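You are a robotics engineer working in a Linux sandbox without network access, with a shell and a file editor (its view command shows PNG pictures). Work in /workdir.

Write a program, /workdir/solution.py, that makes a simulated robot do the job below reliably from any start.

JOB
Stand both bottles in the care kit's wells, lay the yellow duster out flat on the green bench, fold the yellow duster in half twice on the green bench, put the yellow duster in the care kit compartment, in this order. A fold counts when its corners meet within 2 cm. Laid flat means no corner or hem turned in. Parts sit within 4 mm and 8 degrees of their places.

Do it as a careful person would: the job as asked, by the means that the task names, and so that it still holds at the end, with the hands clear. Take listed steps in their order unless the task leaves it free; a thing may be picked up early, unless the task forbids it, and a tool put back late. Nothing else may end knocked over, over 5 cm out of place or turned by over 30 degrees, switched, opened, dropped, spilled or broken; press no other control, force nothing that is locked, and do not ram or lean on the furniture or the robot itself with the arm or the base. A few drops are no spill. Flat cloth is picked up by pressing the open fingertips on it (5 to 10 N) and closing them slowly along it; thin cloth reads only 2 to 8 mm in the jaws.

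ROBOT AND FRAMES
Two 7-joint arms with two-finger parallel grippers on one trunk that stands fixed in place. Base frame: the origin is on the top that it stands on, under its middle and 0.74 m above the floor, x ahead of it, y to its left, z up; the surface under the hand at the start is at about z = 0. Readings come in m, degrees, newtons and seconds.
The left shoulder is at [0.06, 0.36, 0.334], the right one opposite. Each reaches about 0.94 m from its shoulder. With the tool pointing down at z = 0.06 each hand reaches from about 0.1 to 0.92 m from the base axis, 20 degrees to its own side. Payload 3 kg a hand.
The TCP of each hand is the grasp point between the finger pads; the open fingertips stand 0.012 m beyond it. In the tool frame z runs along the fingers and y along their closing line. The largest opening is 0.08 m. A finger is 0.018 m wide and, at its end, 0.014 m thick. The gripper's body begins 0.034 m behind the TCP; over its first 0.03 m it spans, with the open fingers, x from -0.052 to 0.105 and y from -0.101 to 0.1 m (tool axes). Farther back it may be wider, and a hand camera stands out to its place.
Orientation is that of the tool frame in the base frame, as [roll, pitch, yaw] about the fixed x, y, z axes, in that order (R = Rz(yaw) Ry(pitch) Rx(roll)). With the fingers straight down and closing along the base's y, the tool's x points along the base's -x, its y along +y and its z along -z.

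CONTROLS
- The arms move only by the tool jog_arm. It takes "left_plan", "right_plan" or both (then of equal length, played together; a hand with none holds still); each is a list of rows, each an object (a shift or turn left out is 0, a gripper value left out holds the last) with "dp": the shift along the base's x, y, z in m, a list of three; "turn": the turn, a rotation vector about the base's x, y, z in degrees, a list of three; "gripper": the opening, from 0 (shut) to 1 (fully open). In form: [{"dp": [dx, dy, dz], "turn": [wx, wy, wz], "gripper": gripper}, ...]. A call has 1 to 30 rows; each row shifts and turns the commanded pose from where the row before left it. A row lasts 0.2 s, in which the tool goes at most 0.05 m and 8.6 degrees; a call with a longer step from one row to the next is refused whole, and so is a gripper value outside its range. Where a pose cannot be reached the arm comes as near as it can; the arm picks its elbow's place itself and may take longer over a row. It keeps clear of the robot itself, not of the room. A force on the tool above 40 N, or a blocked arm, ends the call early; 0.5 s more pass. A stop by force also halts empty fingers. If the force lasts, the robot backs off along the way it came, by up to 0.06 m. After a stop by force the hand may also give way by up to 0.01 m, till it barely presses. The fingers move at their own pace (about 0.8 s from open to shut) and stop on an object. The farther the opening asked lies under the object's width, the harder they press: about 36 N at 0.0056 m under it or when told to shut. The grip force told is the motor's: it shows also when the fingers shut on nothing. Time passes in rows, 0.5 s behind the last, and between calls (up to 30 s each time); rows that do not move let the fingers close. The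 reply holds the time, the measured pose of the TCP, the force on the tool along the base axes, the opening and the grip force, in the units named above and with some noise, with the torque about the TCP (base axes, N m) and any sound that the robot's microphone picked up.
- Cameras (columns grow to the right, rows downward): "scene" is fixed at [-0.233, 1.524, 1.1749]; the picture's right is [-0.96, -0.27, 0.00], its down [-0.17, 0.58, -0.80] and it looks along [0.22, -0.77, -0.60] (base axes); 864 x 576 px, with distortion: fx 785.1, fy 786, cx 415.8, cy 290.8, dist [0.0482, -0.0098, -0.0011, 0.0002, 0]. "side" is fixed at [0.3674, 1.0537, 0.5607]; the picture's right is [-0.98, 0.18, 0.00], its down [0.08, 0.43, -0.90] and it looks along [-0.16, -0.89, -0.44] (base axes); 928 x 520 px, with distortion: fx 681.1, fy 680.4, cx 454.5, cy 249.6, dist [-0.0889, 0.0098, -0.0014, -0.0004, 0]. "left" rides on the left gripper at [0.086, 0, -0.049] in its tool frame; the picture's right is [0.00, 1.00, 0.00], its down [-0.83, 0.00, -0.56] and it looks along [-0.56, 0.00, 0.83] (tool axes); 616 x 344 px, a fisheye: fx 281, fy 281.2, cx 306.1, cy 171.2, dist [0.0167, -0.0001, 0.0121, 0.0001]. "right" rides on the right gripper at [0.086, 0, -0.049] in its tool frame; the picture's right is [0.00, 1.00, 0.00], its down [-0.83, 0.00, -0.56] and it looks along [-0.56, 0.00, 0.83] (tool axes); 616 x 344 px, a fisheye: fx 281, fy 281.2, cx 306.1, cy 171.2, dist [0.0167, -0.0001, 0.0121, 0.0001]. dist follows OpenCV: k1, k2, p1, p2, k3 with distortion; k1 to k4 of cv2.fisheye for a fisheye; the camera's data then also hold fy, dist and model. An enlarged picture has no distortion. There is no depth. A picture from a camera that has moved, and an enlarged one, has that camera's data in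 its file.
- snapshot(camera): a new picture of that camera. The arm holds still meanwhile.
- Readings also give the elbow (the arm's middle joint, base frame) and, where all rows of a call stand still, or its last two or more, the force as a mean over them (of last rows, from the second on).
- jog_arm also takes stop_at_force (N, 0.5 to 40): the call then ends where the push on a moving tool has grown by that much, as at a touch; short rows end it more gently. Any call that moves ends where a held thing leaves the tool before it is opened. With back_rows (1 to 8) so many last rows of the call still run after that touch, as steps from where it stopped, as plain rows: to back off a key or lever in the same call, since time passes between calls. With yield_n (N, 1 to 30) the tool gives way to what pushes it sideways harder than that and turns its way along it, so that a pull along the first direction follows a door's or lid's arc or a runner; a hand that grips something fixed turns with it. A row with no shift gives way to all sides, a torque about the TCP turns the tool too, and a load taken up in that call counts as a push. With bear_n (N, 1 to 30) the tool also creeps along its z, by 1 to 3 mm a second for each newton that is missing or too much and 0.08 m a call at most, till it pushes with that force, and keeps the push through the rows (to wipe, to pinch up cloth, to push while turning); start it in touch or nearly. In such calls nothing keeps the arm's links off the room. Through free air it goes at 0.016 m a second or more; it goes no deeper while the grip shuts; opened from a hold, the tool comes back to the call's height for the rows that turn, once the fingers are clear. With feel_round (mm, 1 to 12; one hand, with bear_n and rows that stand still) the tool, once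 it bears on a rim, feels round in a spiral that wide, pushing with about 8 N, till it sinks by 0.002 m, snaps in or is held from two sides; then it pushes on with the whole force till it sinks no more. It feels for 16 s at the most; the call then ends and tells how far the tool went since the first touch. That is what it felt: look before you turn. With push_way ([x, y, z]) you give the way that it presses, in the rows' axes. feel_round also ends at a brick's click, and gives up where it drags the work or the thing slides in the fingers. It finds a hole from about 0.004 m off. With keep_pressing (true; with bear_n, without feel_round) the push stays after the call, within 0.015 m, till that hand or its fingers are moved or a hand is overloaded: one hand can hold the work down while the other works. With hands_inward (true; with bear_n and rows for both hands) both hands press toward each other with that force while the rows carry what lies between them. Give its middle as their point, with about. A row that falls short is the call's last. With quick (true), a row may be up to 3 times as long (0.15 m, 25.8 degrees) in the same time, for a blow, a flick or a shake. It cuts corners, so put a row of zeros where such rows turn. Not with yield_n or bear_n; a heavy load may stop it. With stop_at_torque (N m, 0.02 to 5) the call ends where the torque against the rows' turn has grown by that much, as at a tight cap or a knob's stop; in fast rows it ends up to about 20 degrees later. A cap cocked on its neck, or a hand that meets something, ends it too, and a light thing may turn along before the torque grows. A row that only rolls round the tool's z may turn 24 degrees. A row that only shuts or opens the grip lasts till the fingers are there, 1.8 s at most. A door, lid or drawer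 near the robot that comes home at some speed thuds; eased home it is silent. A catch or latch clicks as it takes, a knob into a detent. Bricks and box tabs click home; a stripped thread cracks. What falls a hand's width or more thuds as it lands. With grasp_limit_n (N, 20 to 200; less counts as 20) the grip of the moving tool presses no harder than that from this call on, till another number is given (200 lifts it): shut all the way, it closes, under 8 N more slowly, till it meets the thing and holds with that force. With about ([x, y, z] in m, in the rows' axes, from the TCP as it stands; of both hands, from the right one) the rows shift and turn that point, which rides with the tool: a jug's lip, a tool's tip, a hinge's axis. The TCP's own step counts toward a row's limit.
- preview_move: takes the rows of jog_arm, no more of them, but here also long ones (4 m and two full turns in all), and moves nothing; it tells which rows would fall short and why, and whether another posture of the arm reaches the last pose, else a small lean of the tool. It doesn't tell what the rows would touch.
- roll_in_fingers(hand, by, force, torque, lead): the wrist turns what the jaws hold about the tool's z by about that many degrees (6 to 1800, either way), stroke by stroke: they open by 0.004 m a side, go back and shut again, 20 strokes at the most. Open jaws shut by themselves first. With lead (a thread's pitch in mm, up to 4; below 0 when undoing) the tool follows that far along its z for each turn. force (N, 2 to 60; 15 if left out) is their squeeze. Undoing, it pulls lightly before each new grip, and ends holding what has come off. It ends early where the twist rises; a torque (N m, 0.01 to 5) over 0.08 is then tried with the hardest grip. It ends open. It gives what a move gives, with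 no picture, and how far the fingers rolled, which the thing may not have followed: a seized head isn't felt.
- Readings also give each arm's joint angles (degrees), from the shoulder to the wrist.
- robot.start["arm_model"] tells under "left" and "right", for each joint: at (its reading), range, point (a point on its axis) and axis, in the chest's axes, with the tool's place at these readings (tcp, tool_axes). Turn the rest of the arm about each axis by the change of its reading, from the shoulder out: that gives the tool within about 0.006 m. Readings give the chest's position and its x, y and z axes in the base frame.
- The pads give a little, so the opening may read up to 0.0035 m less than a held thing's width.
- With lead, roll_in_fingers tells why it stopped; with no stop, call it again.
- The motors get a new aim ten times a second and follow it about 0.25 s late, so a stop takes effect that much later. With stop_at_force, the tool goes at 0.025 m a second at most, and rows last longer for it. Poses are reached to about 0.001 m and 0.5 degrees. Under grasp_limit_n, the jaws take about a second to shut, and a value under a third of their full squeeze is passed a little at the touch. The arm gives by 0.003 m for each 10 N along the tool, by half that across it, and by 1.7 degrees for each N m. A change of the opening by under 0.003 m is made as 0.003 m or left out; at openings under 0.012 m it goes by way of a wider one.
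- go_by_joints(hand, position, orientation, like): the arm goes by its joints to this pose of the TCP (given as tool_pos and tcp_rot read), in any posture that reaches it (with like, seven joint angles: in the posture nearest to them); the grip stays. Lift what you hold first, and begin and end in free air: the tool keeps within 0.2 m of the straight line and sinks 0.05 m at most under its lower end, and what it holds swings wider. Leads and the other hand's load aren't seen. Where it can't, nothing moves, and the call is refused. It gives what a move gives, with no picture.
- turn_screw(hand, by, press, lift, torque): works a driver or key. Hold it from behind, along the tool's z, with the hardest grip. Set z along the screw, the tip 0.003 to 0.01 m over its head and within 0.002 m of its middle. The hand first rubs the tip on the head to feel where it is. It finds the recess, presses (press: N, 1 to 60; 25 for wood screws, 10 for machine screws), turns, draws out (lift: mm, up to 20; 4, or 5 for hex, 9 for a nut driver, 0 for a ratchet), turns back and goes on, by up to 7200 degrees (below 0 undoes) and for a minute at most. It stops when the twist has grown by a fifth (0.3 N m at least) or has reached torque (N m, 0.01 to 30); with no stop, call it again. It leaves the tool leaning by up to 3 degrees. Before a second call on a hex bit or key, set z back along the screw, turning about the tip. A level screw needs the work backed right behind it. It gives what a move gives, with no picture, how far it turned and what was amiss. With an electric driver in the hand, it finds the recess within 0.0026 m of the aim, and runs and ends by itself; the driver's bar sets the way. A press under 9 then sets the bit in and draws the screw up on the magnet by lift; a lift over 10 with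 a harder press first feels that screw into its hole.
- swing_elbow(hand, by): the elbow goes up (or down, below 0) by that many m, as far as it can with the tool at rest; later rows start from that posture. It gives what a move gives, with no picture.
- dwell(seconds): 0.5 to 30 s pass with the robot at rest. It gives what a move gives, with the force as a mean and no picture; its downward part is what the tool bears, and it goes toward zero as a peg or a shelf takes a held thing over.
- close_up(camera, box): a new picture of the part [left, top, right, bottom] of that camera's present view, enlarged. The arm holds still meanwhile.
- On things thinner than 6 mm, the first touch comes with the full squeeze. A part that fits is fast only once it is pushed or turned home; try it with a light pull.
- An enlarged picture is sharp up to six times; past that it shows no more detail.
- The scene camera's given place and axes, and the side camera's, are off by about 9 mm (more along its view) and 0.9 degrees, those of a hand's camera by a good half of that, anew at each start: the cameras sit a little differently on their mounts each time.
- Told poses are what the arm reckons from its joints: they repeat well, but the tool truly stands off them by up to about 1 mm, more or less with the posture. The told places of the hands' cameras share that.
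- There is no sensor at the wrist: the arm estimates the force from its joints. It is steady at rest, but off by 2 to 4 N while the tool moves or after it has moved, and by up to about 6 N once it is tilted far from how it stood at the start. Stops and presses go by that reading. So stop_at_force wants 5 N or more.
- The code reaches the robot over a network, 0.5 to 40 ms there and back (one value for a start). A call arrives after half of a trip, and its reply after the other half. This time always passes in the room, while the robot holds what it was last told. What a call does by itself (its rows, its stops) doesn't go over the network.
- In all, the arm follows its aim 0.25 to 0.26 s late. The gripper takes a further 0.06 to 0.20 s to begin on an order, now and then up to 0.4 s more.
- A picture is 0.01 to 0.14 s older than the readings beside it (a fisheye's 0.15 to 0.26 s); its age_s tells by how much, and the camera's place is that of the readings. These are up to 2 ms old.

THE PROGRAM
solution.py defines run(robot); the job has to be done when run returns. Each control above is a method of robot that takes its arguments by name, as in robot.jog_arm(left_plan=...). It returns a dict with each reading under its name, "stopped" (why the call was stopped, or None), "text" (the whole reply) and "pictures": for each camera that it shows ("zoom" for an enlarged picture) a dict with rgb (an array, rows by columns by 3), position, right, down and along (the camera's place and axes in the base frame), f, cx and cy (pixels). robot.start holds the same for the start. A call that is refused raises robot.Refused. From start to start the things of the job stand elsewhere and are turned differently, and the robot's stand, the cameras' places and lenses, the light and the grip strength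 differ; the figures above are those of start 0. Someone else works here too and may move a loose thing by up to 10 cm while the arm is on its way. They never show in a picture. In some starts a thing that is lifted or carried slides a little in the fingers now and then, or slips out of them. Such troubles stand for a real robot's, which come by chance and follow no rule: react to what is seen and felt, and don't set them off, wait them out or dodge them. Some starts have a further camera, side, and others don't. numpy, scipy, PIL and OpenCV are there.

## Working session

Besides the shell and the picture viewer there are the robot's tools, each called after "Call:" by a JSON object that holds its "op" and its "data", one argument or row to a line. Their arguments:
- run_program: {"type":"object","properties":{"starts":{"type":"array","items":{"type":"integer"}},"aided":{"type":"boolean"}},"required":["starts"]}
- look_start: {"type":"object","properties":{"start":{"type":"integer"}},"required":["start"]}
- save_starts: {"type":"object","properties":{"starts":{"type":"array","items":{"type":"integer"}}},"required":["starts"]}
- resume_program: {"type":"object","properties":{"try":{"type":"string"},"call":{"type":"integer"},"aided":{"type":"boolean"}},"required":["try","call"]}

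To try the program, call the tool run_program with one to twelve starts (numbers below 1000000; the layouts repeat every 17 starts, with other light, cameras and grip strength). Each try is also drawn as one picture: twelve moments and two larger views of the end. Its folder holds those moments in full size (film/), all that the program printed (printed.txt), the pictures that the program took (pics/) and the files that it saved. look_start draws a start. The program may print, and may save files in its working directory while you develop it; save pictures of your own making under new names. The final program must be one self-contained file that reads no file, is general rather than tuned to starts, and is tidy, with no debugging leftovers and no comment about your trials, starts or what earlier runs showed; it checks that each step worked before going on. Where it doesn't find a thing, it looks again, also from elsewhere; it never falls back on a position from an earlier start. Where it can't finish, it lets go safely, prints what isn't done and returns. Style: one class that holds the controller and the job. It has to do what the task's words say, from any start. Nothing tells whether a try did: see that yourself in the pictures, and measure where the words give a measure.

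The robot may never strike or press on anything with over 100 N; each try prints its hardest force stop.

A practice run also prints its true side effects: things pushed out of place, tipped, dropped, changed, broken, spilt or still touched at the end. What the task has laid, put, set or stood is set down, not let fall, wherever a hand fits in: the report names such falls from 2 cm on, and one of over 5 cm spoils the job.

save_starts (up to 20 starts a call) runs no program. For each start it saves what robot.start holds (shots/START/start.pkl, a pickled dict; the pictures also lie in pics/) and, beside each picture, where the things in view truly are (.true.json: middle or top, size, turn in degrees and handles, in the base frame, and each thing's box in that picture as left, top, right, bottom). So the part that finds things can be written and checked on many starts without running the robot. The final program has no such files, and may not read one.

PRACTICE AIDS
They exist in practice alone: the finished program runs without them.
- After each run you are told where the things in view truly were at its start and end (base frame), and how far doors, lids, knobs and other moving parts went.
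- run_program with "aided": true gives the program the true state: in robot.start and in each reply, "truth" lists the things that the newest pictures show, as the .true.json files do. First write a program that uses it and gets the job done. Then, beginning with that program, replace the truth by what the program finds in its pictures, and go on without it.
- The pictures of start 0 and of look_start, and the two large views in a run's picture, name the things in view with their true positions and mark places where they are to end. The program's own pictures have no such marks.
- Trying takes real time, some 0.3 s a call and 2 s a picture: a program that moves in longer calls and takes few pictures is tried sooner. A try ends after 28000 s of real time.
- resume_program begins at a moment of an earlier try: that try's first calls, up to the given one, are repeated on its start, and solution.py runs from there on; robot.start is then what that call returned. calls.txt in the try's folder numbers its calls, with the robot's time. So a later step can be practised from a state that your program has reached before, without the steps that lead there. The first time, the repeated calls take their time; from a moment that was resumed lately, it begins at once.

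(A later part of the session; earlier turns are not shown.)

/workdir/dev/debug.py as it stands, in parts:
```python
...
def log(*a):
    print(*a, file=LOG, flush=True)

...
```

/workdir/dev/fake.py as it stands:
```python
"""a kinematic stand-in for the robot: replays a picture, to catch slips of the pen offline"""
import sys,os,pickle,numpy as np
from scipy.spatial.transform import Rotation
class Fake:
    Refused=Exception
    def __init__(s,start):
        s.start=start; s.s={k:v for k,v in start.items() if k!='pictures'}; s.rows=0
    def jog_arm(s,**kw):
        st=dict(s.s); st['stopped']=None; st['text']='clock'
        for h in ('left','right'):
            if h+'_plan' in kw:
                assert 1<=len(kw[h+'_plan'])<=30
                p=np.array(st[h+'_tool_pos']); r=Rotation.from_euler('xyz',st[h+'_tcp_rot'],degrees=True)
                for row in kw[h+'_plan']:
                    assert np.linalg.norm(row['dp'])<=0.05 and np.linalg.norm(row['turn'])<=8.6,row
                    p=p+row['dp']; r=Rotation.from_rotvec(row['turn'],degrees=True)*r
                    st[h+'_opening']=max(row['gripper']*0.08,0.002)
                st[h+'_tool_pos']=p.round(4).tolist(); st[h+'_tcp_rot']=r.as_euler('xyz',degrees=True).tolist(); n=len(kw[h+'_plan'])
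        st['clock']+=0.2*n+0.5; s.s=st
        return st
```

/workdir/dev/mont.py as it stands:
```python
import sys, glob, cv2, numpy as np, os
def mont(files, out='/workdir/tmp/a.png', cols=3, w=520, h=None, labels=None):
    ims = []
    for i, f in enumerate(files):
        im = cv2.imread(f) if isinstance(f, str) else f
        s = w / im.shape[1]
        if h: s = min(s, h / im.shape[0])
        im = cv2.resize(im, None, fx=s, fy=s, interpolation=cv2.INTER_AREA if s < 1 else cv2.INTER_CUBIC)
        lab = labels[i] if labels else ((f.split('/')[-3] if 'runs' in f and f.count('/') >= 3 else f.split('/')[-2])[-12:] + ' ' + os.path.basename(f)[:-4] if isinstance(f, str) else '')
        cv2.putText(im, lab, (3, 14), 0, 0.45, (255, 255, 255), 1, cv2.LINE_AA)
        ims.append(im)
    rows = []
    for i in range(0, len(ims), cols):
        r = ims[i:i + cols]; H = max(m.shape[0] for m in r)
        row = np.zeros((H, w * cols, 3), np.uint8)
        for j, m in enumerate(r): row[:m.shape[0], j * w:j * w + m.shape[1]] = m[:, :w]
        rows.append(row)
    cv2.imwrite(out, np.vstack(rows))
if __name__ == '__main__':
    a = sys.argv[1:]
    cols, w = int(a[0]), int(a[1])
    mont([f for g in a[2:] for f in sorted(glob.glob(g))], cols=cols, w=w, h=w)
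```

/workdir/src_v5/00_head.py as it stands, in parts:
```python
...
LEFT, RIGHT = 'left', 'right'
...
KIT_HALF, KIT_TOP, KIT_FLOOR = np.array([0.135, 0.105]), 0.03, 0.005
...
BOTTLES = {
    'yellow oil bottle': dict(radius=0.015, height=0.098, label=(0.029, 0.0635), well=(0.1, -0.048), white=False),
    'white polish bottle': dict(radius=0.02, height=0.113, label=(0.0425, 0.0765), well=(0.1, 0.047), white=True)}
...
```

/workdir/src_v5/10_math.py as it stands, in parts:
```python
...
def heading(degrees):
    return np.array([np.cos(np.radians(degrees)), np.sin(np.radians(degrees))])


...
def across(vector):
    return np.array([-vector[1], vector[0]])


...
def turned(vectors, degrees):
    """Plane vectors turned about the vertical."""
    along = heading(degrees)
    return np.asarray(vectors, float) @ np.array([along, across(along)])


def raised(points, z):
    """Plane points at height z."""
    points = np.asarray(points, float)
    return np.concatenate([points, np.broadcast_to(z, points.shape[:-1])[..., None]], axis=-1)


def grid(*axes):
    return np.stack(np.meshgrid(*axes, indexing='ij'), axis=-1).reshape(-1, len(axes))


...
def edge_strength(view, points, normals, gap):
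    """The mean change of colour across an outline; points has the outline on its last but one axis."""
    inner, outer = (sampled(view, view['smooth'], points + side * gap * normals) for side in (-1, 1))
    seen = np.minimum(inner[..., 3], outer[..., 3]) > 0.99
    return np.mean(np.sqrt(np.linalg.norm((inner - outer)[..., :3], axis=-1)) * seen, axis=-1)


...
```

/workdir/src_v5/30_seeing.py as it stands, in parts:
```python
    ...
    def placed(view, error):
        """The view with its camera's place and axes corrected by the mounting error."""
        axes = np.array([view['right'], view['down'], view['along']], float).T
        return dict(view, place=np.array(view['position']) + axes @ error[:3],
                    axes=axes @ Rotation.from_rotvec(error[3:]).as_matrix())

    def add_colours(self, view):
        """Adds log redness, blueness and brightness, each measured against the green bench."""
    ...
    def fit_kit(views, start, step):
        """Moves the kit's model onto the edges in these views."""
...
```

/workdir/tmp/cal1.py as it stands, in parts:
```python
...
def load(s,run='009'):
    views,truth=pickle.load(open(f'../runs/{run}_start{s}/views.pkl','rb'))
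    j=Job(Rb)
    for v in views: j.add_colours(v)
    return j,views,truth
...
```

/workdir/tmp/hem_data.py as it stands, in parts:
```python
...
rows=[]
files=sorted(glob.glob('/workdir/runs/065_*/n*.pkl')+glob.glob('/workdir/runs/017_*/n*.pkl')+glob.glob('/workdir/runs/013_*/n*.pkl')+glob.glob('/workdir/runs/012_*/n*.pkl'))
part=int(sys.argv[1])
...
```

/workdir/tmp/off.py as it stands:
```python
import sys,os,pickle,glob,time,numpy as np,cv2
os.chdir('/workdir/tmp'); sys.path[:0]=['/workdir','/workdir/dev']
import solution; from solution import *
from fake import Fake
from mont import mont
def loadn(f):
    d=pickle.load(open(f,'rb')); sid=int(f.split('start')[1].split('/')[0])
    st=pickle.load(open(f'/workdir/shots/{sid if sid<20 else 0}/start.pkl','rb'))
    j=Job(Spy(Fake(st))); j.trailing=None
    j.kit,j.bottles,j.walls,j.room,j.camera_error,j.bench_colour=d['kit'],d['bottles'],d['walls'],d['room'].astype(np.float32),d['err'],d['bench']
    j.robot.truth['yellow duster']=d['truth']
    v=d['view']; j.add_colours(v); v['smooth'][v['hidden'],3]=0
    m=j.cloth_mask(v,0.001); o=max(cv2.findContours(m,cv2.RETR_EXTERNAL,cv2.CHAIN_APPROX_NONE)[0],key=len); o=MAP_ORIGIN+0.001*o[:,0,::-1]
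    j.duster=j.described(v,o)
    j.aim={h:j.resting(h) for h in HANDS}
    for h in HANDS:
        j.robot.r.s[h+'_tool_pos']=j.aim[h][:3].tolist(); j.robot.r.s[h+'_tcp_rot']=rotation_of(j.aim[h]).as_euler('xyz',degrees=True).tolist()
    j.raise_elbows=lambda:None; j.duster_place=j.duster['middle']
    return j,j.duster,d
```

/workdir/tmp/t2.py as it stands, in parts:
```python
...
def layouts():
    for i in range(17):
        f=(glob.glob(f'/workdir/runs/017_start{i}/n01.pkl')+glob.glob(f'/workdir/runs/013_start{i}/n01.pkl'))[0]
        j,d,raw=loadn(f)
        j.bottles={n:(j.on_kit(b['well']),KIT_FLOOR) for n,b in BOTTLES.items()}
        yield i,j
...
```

```bash
cd /workdir && grep -h -E "^kit|RES kit again|MOVED" runs/065_*/log.txt | cut -c1-190; ls runs/065_start15/pics | head -40; cat runs/065_start15/pics/$(ls runs/065_start15/pics | grep json | sed -n 12p) | head -c 900; grep -n -E "^kit|MOVED|RES" runs/065_start15/log.txt | head -20 | cut -c1-200
```

```text
RES MOVED yellow oil bottle [0.651, -0.308, 0.049] [0.489, -0.45, 0.087] 0
kit [ 0.361 -0.444  7.625] 0.43948644 aside [0.022 0.027]
RES MOVED yellow oil bottle [0.489, -0.45, 0.087] [0.466, -0.478, 0.087] 0
RES MOVED yellow oil bottle [0.466, -0.478, 0.087] [0.467, -0.478, 0.054] 0
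RES MOVED white polish bottle [0.6, -0.467, 0.057] [0.486, -0.372, 0.094] 0
kit [ 0.361 -0.443  8.025] 0.2751662 aside [0.033 0.012]
RES MOVED white polish bottle [0.486, -0.372, 0.094] [0.452, -0.383, 0.094] 0
RES MOVED white polish bottle [0.452, -0.383, 0.094] [0.453, -0.383, 0.062] 0
RES kit again [ 0.005  0.    -0.191] (array([ 0.366, -0.443,  7.945]), np.float32(0.37650394))
RES MOVED wooden care kit [0.361, -0.444, 0.015] [0.334, -0.56, 0.015] 0
RES MOVED white polish bottle [0.453, -0.383, 0.062] [0.436, -0.514, 0.062] 1
RES MOVED yellow oil bottle [0.466, -0.478, 0.054] [0.434, -0.608, 0.054] 0
RES MOVED yellow oil bottle [0.543, -0.187, 0.049] [0.558, -0.494, 0.087] 0
RES MOVED yellow oil bottle [0.558, -0.494, 0.087] [0.56, -0.518, 0.087] 0
kit [ 0.454 -0.477  2.543] 0.42791882 aside [0. 0.]
RES MOVED yellow oil bottle [0.559, -0.52, 0.086] [0.558, -0.52, 0.054] 0
RES MOVED white polish bottle [0.46, -0.298, 0.057] [0.583, -0.408, 0.094] 0
kit [ 0.456 -0.476  3.083] 0.27890435 aside [0.03  0.018]
RES MOVED white polish bottle [0.583, -0.408, 0.094] [0.554, -0.423, 0.094] 0
RES MOVED white polish bottle [0.554, -0.423, 0.094] [0.554, -0.423, 0.062] 0
RES MOVED yellow oil bottle [0.58, -0.22, 0.049] [0.352, -0.413, 0.086] 0
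RES MOVED yellow oil bottle [0.352, -0.413, 0.086] [0.299, -0.457, 0.087] 0
kit [  0.291  -0.365 -88.371] 0.27001137 aside [0.05  0.009]
RES MOVED yellow oil bottle [0.299, -0.457, 0.087] [0.247, -0.467, 0.087] 0
RES MOVED yellow oil bottle [0.247, -0.467, 0.087] [0.247, -0.467, 0.054] 0
RES MOVED white polish bottle [0.462, -0.155, 0.057] [0.384, -0.455, 0.094] 0
kit [  0.292  -0.365 -87.991] 0.34184104 aside [0.042 0.007]
RES MOVED white polish bottle [0.384, -0.455, 0.094] [0.343, -0.463, 0.095] 0
RES MOVED white polish bottle [0.343, -0.463, 0.095] [0.343, -0.462, 0.062] 0
RES MOVED wooden care kit [0.435, -0.181, 0.015] [0.455, -0.126, 0.015] 0
RES MOVED yellow oil bottle [0.265, -0.372, 0.049] [0.429, -0.275, 0.071] 1
kit [  0.439  -0.181 -95.97 ] 0.08972691 aside [0.051 0.   ]
RES MOVED yellow oil bottle [0.429, -0.275, 0.071] [0.416, -0.278, 0.05] 3
RES MOVED yellow oil bottle [0.417, -0.279, 0.049] [0.42, -0.276, 0.087] 1
kit [  0.436  -0.184 -97.05 ] 0.124626674 aside [0.039 0.   ]
RES MOVED yellow oil bottle [0.42, -0.276, 0.087] [0.377, -0.278, 0.087] 1
RES MOVED yellow oil bottle [0.377, -0.278, 0.087] [0.377, -0.278, 0.052] 1
RES MOVED yellow oil bottle [0.377, -0.278, 0.052] [0.377, -0.279, 0.049] 0
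RES MOVED white polish bottle [0.501, -0.387, 0.057] [0.506, -0.289, 0.095] 0
kit [  0.439  -0.187 -98.91 ] 0.2146648 aside [0.035 0.   ]
RES MOVED white polish bottle [0.506, -0.289, 0.095] [0.471, -0.293, 0.095] 0
RES MOVED white polish bottle [0.471, -0.293, 0.095] [0.471, -0.293, 0.059] 0
RES MOVED wooden care kit [0.455, -0.126, 0.015] [0.458, -0.126, 0.015] 0
RES MOVED wooden care kit [0.457, -0.126, 0.015] [0.454, -0.123, 0.015] 0
RES MOVED wooden care kit [0.454, -0.123, 0.015] [0.451, -0.124, 0.015] 0
RES MOVED wooden care kit [0.45, -0.124, 0.015] [0.467, -0.123, 0.015] 0
RES MOVED wooden care kit [0.462, -0.121, 0.015] [0.476, -0.122, 0.015] 0
RES MOVED wooden care kit [0.475, -0.122, 0.015] [0.478, -0.127, 0.015] 0
RES MOVED wooden care kit [0.478, -0.127, 0.015] [0.484, -0.141, 0.015] 0
RES MOVED white polish bottle [0.471, -0.293, 0.057] [0.47, -0.297, 0.057] 0
RES MOVED wooden care kit [0.484, -0.141, 0.015] [0.475, -0.14, 0.015] 0
RES MOVED wooden care kit [0.478, -0.138, 0.015] [0.485, -0.133, 0.015] 0
RES MOVED wooden care kit [0.485, -0.133, 0.015] [0.478, -0.137, 0.015] 0
RES MOVED wooden care kit [0.479, -0.136, 0.015] [0.476, -0.137, 0.015] 0
RES MOVED wooden care kit [0.476, -0.138, 0.015] [0.489, -0.131, 0.015] 0
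RES MOVED wooden care kit [0.485, -0.132, 0.015] [0.501, -0.126, 0.015] 0
RES MOVED wooden care kit [0.504, -0.127, 0.015] [0.544, -0.141, 0.015] 0
RES MOVED hand brush [0.67, -0.01, 0.039] [0.726, -0.015, 0.038] 17
RES MOVED yellow oil bottle [0.499, -0.166, 0.049] [0.374, -0.277, 0.087] 0
kit [  0.326  -0.388 112.771] 0.37117487 aside [0.043 0.   ]
RES MOVED yellow oil bottle [0.374, -0.277, 0.087] [0.332, -0.277, 0.087] 0
RES MOVED yellow oil bottle [0.332, -0.277, 0.087] [0.332, -0.277, 0.054] 0
RES MOVED white polish bottle [0.526, -0.3, 0.057] [0.29, -0.298, 0.094] 0
kit [  0.326  -0.387 113.551] 0.2319719 aside [0.048 0.017]
RES MOVED white polish bottle [0.29, -0.298, 0.094] [0.241, -0.315, 0.095] 0
RES MOVED white polish bottle [0.241, -0.315, 0.095] [0.242, -0.315, 0.062] 0
RES MOVED yellow oil bottle [0.355, -0.187, 0.049] [0.417, -0.412, 0.087] 1
kit [ 0.279 -0.357 -6.196] 0.40967983 aside [0.039 0.   ]
RES MOVED yellow oil bottle [0.417, -0.412, 0.087] [0.378, -0.414, 0.087] 1
RES MOVED yellow oil bottle [0.378, -0.414, 0.087] [0.378, -0.414, 0.054] 1
RES MOVED white polish bottle [0.605, -0.421, 0.057] [0.397, -0.285, 0.095] 0
kit [ 0.281 -0.353 -6.536] 0.29321715 aside [0.013 0.037]
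RES MOVED white polish bottle [0.397, -0.285, 0.095] [0.385, -0.318, 0.094] 0
RES MOVED white polish bottle [0.385, -0.318, 0.094] [0.386, -0.318, 0.062] 0
RES MOVED yellow oil bottle [0.59, -0.296, 0.049] [0.358, -0.383, 0.087] 0
kit [ 0.275 -0.435 83.217] 0.4334355 aside [ 0.024 -0.041]
RES MOVED yellow oil bottle [0.358, -0.383, 0.087] [0.335, -0.342, 0.087] 0
RES MOVED yellow oil bottle [0.335, -0.342, 0.087] [0.335, -0.342, 0.054] 0
RES MOVED white polish bottle [0.466, -0.335, 0.057] [0.284, -0.367, 0.095] 1
kit [ 0.276 -0.434 83.557] 0.23981866 aside [ 0.042 -0.035]
RES MOVED white polish bottle [0.284, -0.367, 0.095] [0.242, -0.33, 0.095] 1
RES MOVED white polish bottle [0.242, -0.33, 0.095] [0.241, -0.33, 0.062] 1
RES MOVED yellow oil bottle [0.595, -0.47, 0.049] [0.284, -0.457, 0.087] 0
RES MOVED yellow oil bottle [0.284, -0.457, 0.087] [0.26, -0.457, 0.087] 0
kit [  0.27   -0.375 -98.33 ] 0.2847492 aside [0.054 0.01 ]
RES MOVED yellow oil bottle [0.26, -0.457, 0.087] [0.205, -0.467, 0.087] 0
RES MOVED yellow oil bottle [0.205, -0.467, 0.087] [0.207, -0.467, 0.054] 1
RES MOVED white polish bottle [0.496, -0.242, 0.057] [0.473, -0.278, 0.057] 0
RES MOVED white polish bottle [0.473, -0.278, 0.057] [0.341, -0.495, 0.095] 0
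kit [  0.27   -0.375 -98.33 ] 0.36786386 aside [ 0.04  -0.015]
RES MOVED white polish bottle [0.341, -0.495, 0.095] [0.301, -0.481, 0.094] 0
RES MOVED white polish bottle [0.301, -0.481, 0.094] [0.302, -0.482, 0.062] 0
RES kit again [ 0.003 -0.005 -0.16 ] (array([  0.273,  -0.381, -98.45 ]), np.float32(0.3867126))
RES MOVED yellow oil bottle [0.582, -0.387, 0.049] [0.306, -0.284, 0.087] 0
RES MOVED yellow oil bottle [0.306, -0.284, 0.087] [0.225, -0.267, 0.086] 0
kit [  0.293  -0.37  177.889] 0.38610318 aside [0.029 0.051]
RES MOVED yellow oil bottle [0.225, -0.267, 0.086] [0.196, -0.319, 0.086] 0
RES MOVED yellow oil bottle [0.196, -0.319, 0.086] [0.196, -0.319, 0.054] 0
RES MOVED white polish bottle [0.477, -0.383, 0.057] [0.258, -0.402, 0.062] 0
RES MOVED white polish bottle [0.26, -0.401, 0.061] [0.252, -0.402, 0.098] 0
kit [  0.294  -0.371 177.709] 0.32047677 aside [0.058 0.01 ]
RES MOVED white polish bottle [0.252, -0.402, 0.098] [0.194, -0.414, 0.098] 0
RES MOVED white polish bottle [0.194, -0.414, 0.098] [0.194, -0.414, 0.064] 0
RES kit again [0.001 0.002 0.348] (array([  0.294,  -0.374, 177.509]), np.float32(0.36726645))
RES MOVED yellow oil bottle [0.573, -0.353, 0.049] [0.346, -0.458, 0.087] 0
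kit [  0.307  -0.325 -65.433] 0.39307457 aside [ 0.041 -0.024]
RES MOVED yellow oil bottle [0.346, -0.458, 0.087] [0.304, -0.436, 0.087] 0
RES MOVED yellow oil bottle [0.304, -0.436, 0.087] [0.304, -0.436, 0.054] 0
RES MOVED white polish bottle [0.576, -0.214, 0.057] [0.425, -0.416, 0.091] 0
kit [  0.307  -0.326 -64.973] 0.3067759 aside [ 0.034 -0.02 ]
RES MOVED white polish bottle [0.425, -0.416, 0.091] [0.392, -0.397, 0.091] 0
RES MOVED white polish bottle [0.392, -0.397, 0.091] [0.392, -0.397, 0.062] 0
RES MOVED yellow oil bottle [0.575, -0.248, 0.049] [0.452, -0.415, 0.087] 1
kit [ 0.302 -0.425 29.825] 0.44380268 aside [0.039 0.   ]
RES MOVED yellow oil bottle [0.452, -0.415, 0.087] [0.413, -0.416, 0.086] 1
RES MOVED yellow oil bottle [0.413, -0.416, 0.086] [0.413, -0.416, 0.054] 0
RES MOVED white polish bottle [0.646, -0.447, 0.057] [0.365, -0.333, 0.095] 0
kit [ 0.302 -0.424 29.625] 0.24077524 aside [0. 0.]
RES MOVED white polish bottle [0.365, -0.333, 0.094] [0.366, -0.333, 0.062] 0
RES MOVED yellow oil bottle [0.55, -0.256, 0.049] [0.311, -0.425, 0.087] 0
RES MOVED yellow oil bottle [0.311, -0.425, 0.087] [0.274, -0.451, 0.087] 0
kit [   0.296   -0.39  -106.205] 0.29999357 aside [0.052 0.019]
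RES MOVED yellow oil bottle [0.274, -0.451, 0.087] [0.221, -0.471, 0.087] 0
RES MOVED yellow oil bottle [0.221, -0.471, 0.087] [0.222, -0.472, 0.054] 0
RES MOVED white polish bottle [0.41, -0.125, 0.057] [0.357, -0.424, 0.095] 0
RES MOVED white polish bottle [0.357, -0.424, 0.095] [0.35, -0.469, 0.094] 0
kit [   0.296   -0.39  -106.105] 0.34646082 aside [0.036 0.03 ]
RES MOVED white polish bottle [0.35, -0.469, 0.094] [0.315, -0.5, 0.094] 0
RES MOVED white polish bottle [0.315, -0.5, 0.094] [0.315, -0.5, 0.062] 0
000_left.json
000_left.png
000_right.json
000_right.png
000_scene.json
000_scene.png
000_side.json
000_side.png
002_zoom.json
002_zoom.png
003_zoom.json
003_zoom.png
005_zoom.json
005_zoom.png
006_zoom.json
006_zoom.png
009_zoom.json
009_zoom.png
010_zoom.json
010_zoom.png
012_zoom.json
012_zoom.png
013_zoom.json
013_zoom.png
017_zoom.json
017_zoom.png
022_zoom.json
022_zoom.png
026_zoom.json
026_zoom.png
030_zoom.json
030_zoom.png
032_zoom.json
032_zoom.png
037_zoom.json
037_zoom.png
042_zoom.json
042_zoom.png
045_zoom.json
045_zoom.png
{"position": [0.373, -0.2128, 0.4302], "right": [0.0367, 0.9787, 0.2016], "down": [0.9583, -0.0917, 0.2707], "along": [0.2834, 0.1833, -0.9413], "f": 359.7, "cx": 303.4, "cy": 379.8, "age_s": 0.179}22:RES MOVED wooden care kit [0.435, -0.181, 0.015] [0.455, -0.126, 0.015] 0
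23:RES MOVED yellow oil bottle [0.265, -0.372, 0.049] [0.429, -0.275, 0.071] 1
25:kit [  0.439  -0.181 -95.97 ] 0.08972691 aside [0.051 0.   ]
28:RES MOVED yellow oil bottle [0.429, -0.275, 0.071] [0.416, -0.278, 0.05] 3
30:RES first yellow oil bottle -0.0020000000000000018 [ 0.381 -0.275  0.132  0.    40.     0.     0.   ]
33:RES check yellow oil bottle [ 0.035 -0.003]
44:RES MOVED yellow oil bottle [0.417, -0.279, 0.049] [0.42, -0.276, 0.087] 1
46:kit [  0.436  -0.184 -97.05 ] 0.124626674 aside [0.039 0.   ]
48:RES MOVED yellow oil bottle [0.42, -0.276, 0.087] [0.377, -0.278, 0.087] 1
50:RES MOVED yellow oil bottle [0.377, -0.278, 0.087] [0.377, -0.278, 0.052] 1
51:RES first yellow oil bottle -0.0020000000000000018 [ 0.376 -0.277  0.132  0.    10.     0.     0.   ]
53:RES MOVED yellow oil bottle [0.377, -0.278, 0.052] [0.377, -0.279, 0.049] 0
55:RES check yellow oil bottle [-0.002 -0.001]
63:RES MOVED white polish bottle [0.501, -0.387, 0.057] [0.506, -0.289, 0.095] 0
65:kit [  0.439  -0.187 -98.91 ] 0.2146648 aside [0.035 0.   ]
67:RES MOVED white polish bottle [0.506, -0.289, 0.095] [0.471, -0.293, 0.095] 0
69:RES MOVED white polish bottle [0.471, -0.293, 0.095] [0.471, -0.293, 0.059] 0
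70:RES first white polish bottle -0.0020000000000000018 [ 0.47  -0.293  0.147  0.     0.     0.     0.   ]
73:RES check white polish bottle [-0.004  0.   ]
81:RES inset 0.028
```

```bash
cd /workdir && cat > tmp/kitwide.py <<'EOF'
from off import *
import json,re
ims=[];labs=[]
def wide(j,view,guess):
    ring = np.array([heading(angle) for angle in range(0, 360, 30)])
    pts=[b['well']+ring*(b['radius']+0.001) for b in BOTTLES.values()]; nrm=[ring,ring]
    for normal in np.array([[1, 0], [0, 1], [-1, 0], [0, -1]]):
        pts.append((normal + np.outer(np.linspace(-0.9, 0.9, 10), across(normal))) * KIT_HALF); nrm.append(np.tile(normal,(10,1)))
    pts=np.concatenate(pts); nrm=np.concatenate(nrm)
    shifts=guess[:2]+grid(*[np.arange(-0.12,0.121,0.005)]*2)
    best=[]
    for yaw in guess[2]+np.arange(-40,41,3):
        s=edge_strength(view,raised(shifts[:,None]+turned(pts,yaw),KIT_TOP),raised(turned(nrm,yaw),0.0),0.004)
        best.append((s.max(),*shifts[s.argmax()],yaw))
    best=sorted(best)[::-1][:4]
    return max((j.fit_kit([view],np.array(b[1:]),0.003) for b in best),key=lambda t:t[1])
for run in sorted(glob.glob('/workdir/runs/065_*')):
    j,D,d=loadn(run+'/n01.pkl')
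    last=None
    for l in open(run+'/log.txt'):
        m=re.match(r'\s+#(\d+) close_up',l)
        if m: last=int(m[1])
        if l.startswith('kit '):
            k=np.array([float(x) for x in l[l.index('[')+1:l.index(']')].split()])
            f=f'{run}/pics/{last:03d}_zoom'
            v=json.load(open(f+'.json')); v['rgb']=cv2.imread(f+'.png')[...,::-1].copy(); v['hand']=RIGHT
            v=j.placed(v,j.camera_error[RIGHT]); j.add_colours(v)
            t=time.time(); kit,s=wide(j,v,k+[0.03,-0.04,10])
            print(run[-8:],last,k,kit-k,round(float(s),2),round(float(j.fit_kit([v],k,0.001)[1]),2),round(time.time()-t,1))
            ims.append(v['rgb'][...,::-1].copy()); labs.append(run[-8:])
mont(ims,cols=6,w=320,labels=labs)
EOF
cd tmp && python3 kitwide.py
```

```text
Traceback (most recent call last):
  File "/workdir/tmp/kitwide.py", line 26, in <module>
    v=json.load(open(f+'.json')); v['rgb']=cv2.imread(f+'.png')[...,::-1].copy(); v['hand']=RIGHT
                ~~~~^^^^^^^^^^^
FileNotFoundError: [Errno 2] No such file or directory: '/workdir/runs/065_start0/pics/020_zoom.json'
```

View /workdir/tmp/a.png

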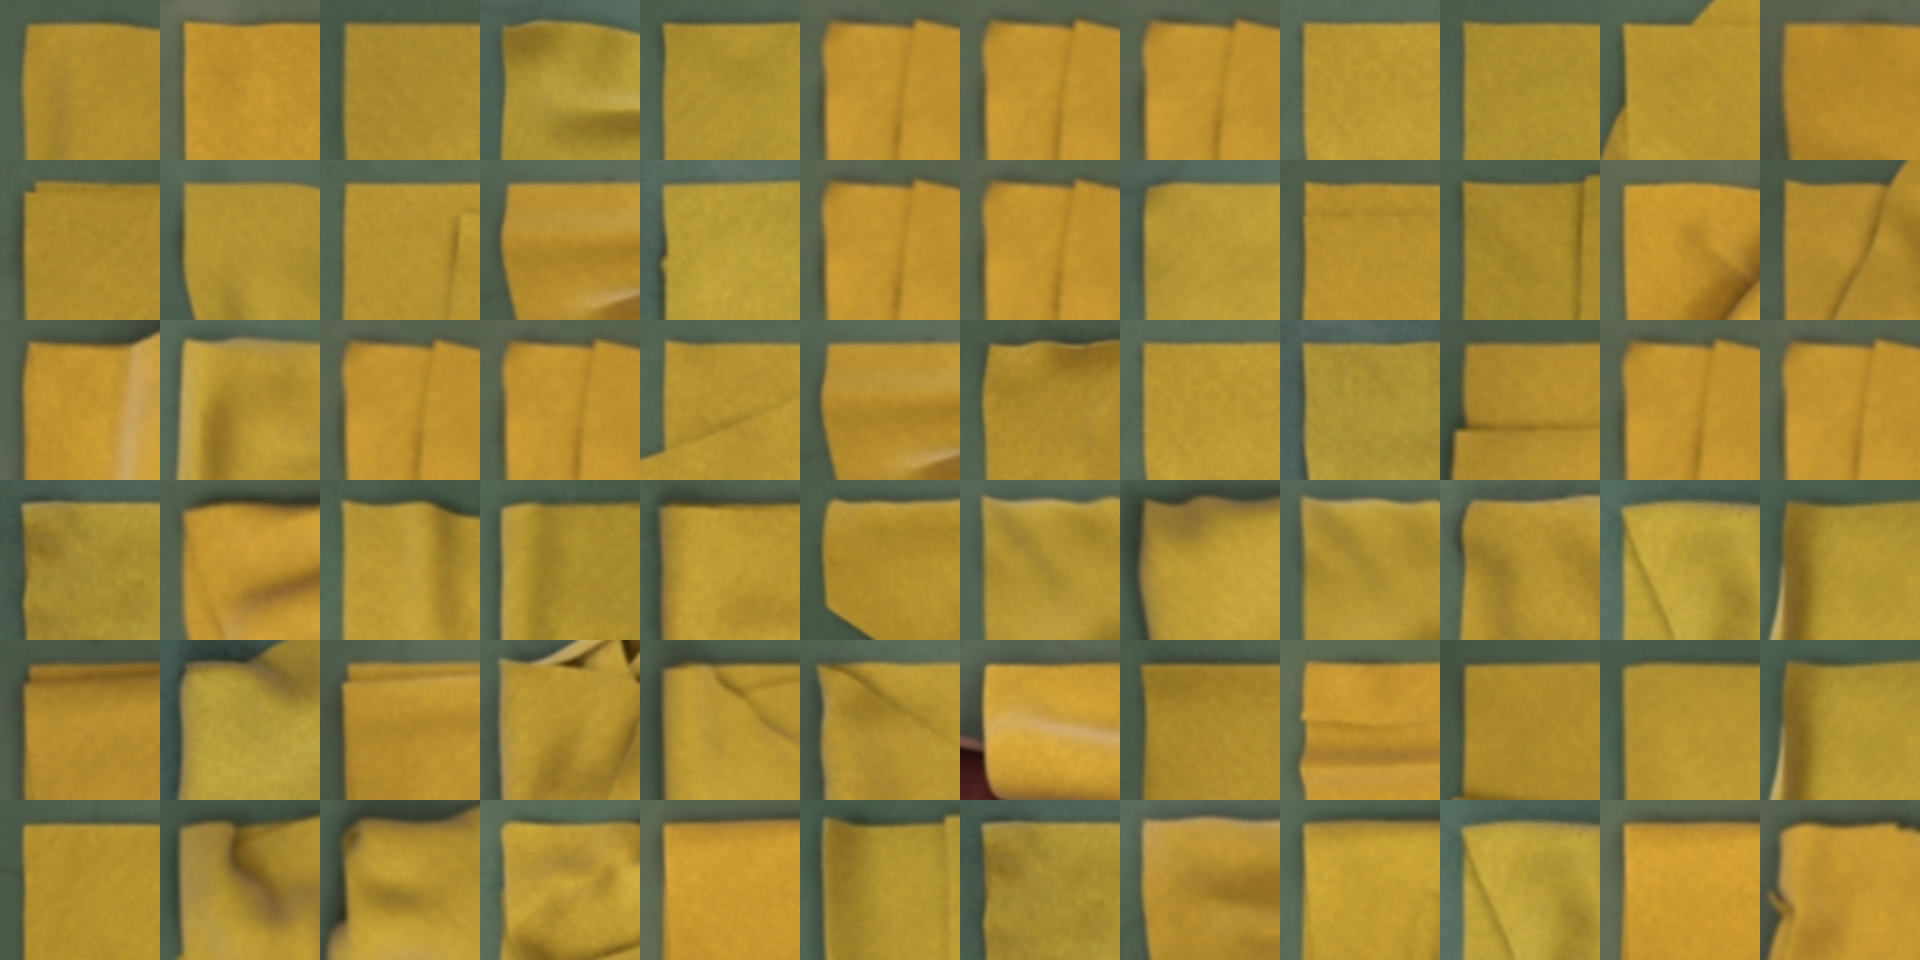

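```bash
cd /workdir/tmp && grep -n "close_up" ../runs/065_start0/log.txt | head -14 | cut -c1-60; ls ../runs/065_start0/pics | grep zoom.png | head -14 | tr '\n' ' '; python3 - <<'EOF'
import re
t=open('kitwide.py').read()
t=t.replace("last=None\n","last=-1; pics=sorted(glob.glob(run+'/pics/*_zoom.json'))\n").replace("if m: last=int(m[1])","if m: last+=1").replace("f=f'{run}/pics/{last:03d}_zoom'","f=pics[last][:-5]")
open('kitwide.py','w').write(t)
EOF
python3 kitwide.py
```

```text
3:  #2 close_up rt=4 t=None
4:  #3 close_up rt=5 t=None
6:  #5 close_up rt=9 t=None
7:  #6 close_up rt=10 t=None
9:  #8 close_up rt=15 t=None
10:  #9 close_up rt=16 t=None
12:  #11 close_up rt=19 t=None
13:  #12 close_up rt=21 t=None
20:  #16 close_up rt=50 t=None
25:  #20 close_up rt=63 t=None
34:  #24 close_up rt=70 t=None
39:  #27 close_up rt=76 t=None
44:  #31 close_up rt=86 t=None
53:  #35 close_up rt=93 t=None
002_zoom.png 003_zoom.png 005_zoom.png 006_zoom.png 009_zoom.png 010_zoom.png 012_zoom.png 013_zoom.png 018_zoom.png 024_zoom.png 028_zoom.png 032_zoom.png 037_zoom.png 041_zoom.png 5_start0 9 [ 0.361 -0.444  7.625] [0.   0.   0.06] 0.43 0.44 0.8
5_start0 12 [ 0.361 -0.443  8.025] [ 0.    0.   -0.06] 0.27 0.27 0.8
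5_start1 9 [ 0.454 -0.477  2.543] [ 0.    0.   -0.06] 0.43 0.43 0.8
5_start1 12 [ 0.456 -0.476  3.083] [-0.001  0.001  0.   ] 0.28 0.28 0.8
_start12 9 [  0.291  -0.365 -88.371] [0. 0. 0.] 0.32 0.32 0.8
_start12 12 [  0.292  -0.365 -87.991] [ 0. -0.  0.] 0.34 0.34 0.9
_start15 9 [  0.439  -0.181 -95.97 ] [0.008 0.061 2.88 ] 0.34 0.15 0.9
_start15 13 [  0.436  -0.184 -97.05 ] [ 0.018  0.059 -0.9  ] 0.36 0.17 0.9
_start15 16 [  0.439  -0.187 -98.91 ] [0.015 0.062 1.38 ] 0.47 0.22 0.8
5_start2 9 [  0.326  -0.388 112.771] [-0.   -0.   -0.12] 0.38 0.38 0.8
5_start2 12 [  0.326  -0.387 113.551] [ -0.042  -0.03  -27.12 ] 0.27 0.29 0.8
5_start3 9 [ 0.279 -0.357 -6.196] [ 0.     0.001 -0.06 ] 0.41 0.41 0.8
5_start3 12 [ 0.281 -0.353 -6.536] [-0.   -0.    0.06] 0.29 0.29 0.8
5_start4 9 [ 0.275 -0.435 83.217] [-0.   -0.   -0.12] 0.44 0.45 0.8
5_start4 12 [ 0.276 -0.434 83.557] [-0.001  0.    -0.42 ] 0.3 0.3 0.8
5_start5 9 [  0.27   -0.375 -98.33 ] [-0.   -0.    0.06] 0.35 0.35 0.8
5_start5 14 [  0.27   -0.375 -98.33 ] [-0.001  0.     0.42 ] 0.35 0.37 0.9
5_start6 9 [  0.293  -0.37  177.889] [0.   0.   0.06] 0.41 0.41 0.8
5_start6 14 [  0.294  -0.371 177.709] [ 0.057 -0.002 25.5  ] 0.3 0.33 0.9
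5_start7 9 [  0.307  -0.325 -65.433] [ 0.    0.   -0.18] 0.44 0.44 0.8
5_start7 12 [  0.307  -0.326 -64.973] [-0.001  0.     0.24 ] 0.31 0.31 0.8
5_start8 11 [ 0.302 -0.425 29.825] [0.   0.   0.06] 0.44 0.44 0.8
5_start8 14 [ 0.302 -0.424 29.625] [-0.001 -0.003  3.6  ] 0.27 0.25 0.8
5_start9 9 [   0.296   -0.39  -106.205] [-0.    0.    0.12] 0.39 0.39 0.8
5_start9 12 [   0.296   -0.39  -106.105] [0. 0. 0.] 0.35 0.35 0.9
```

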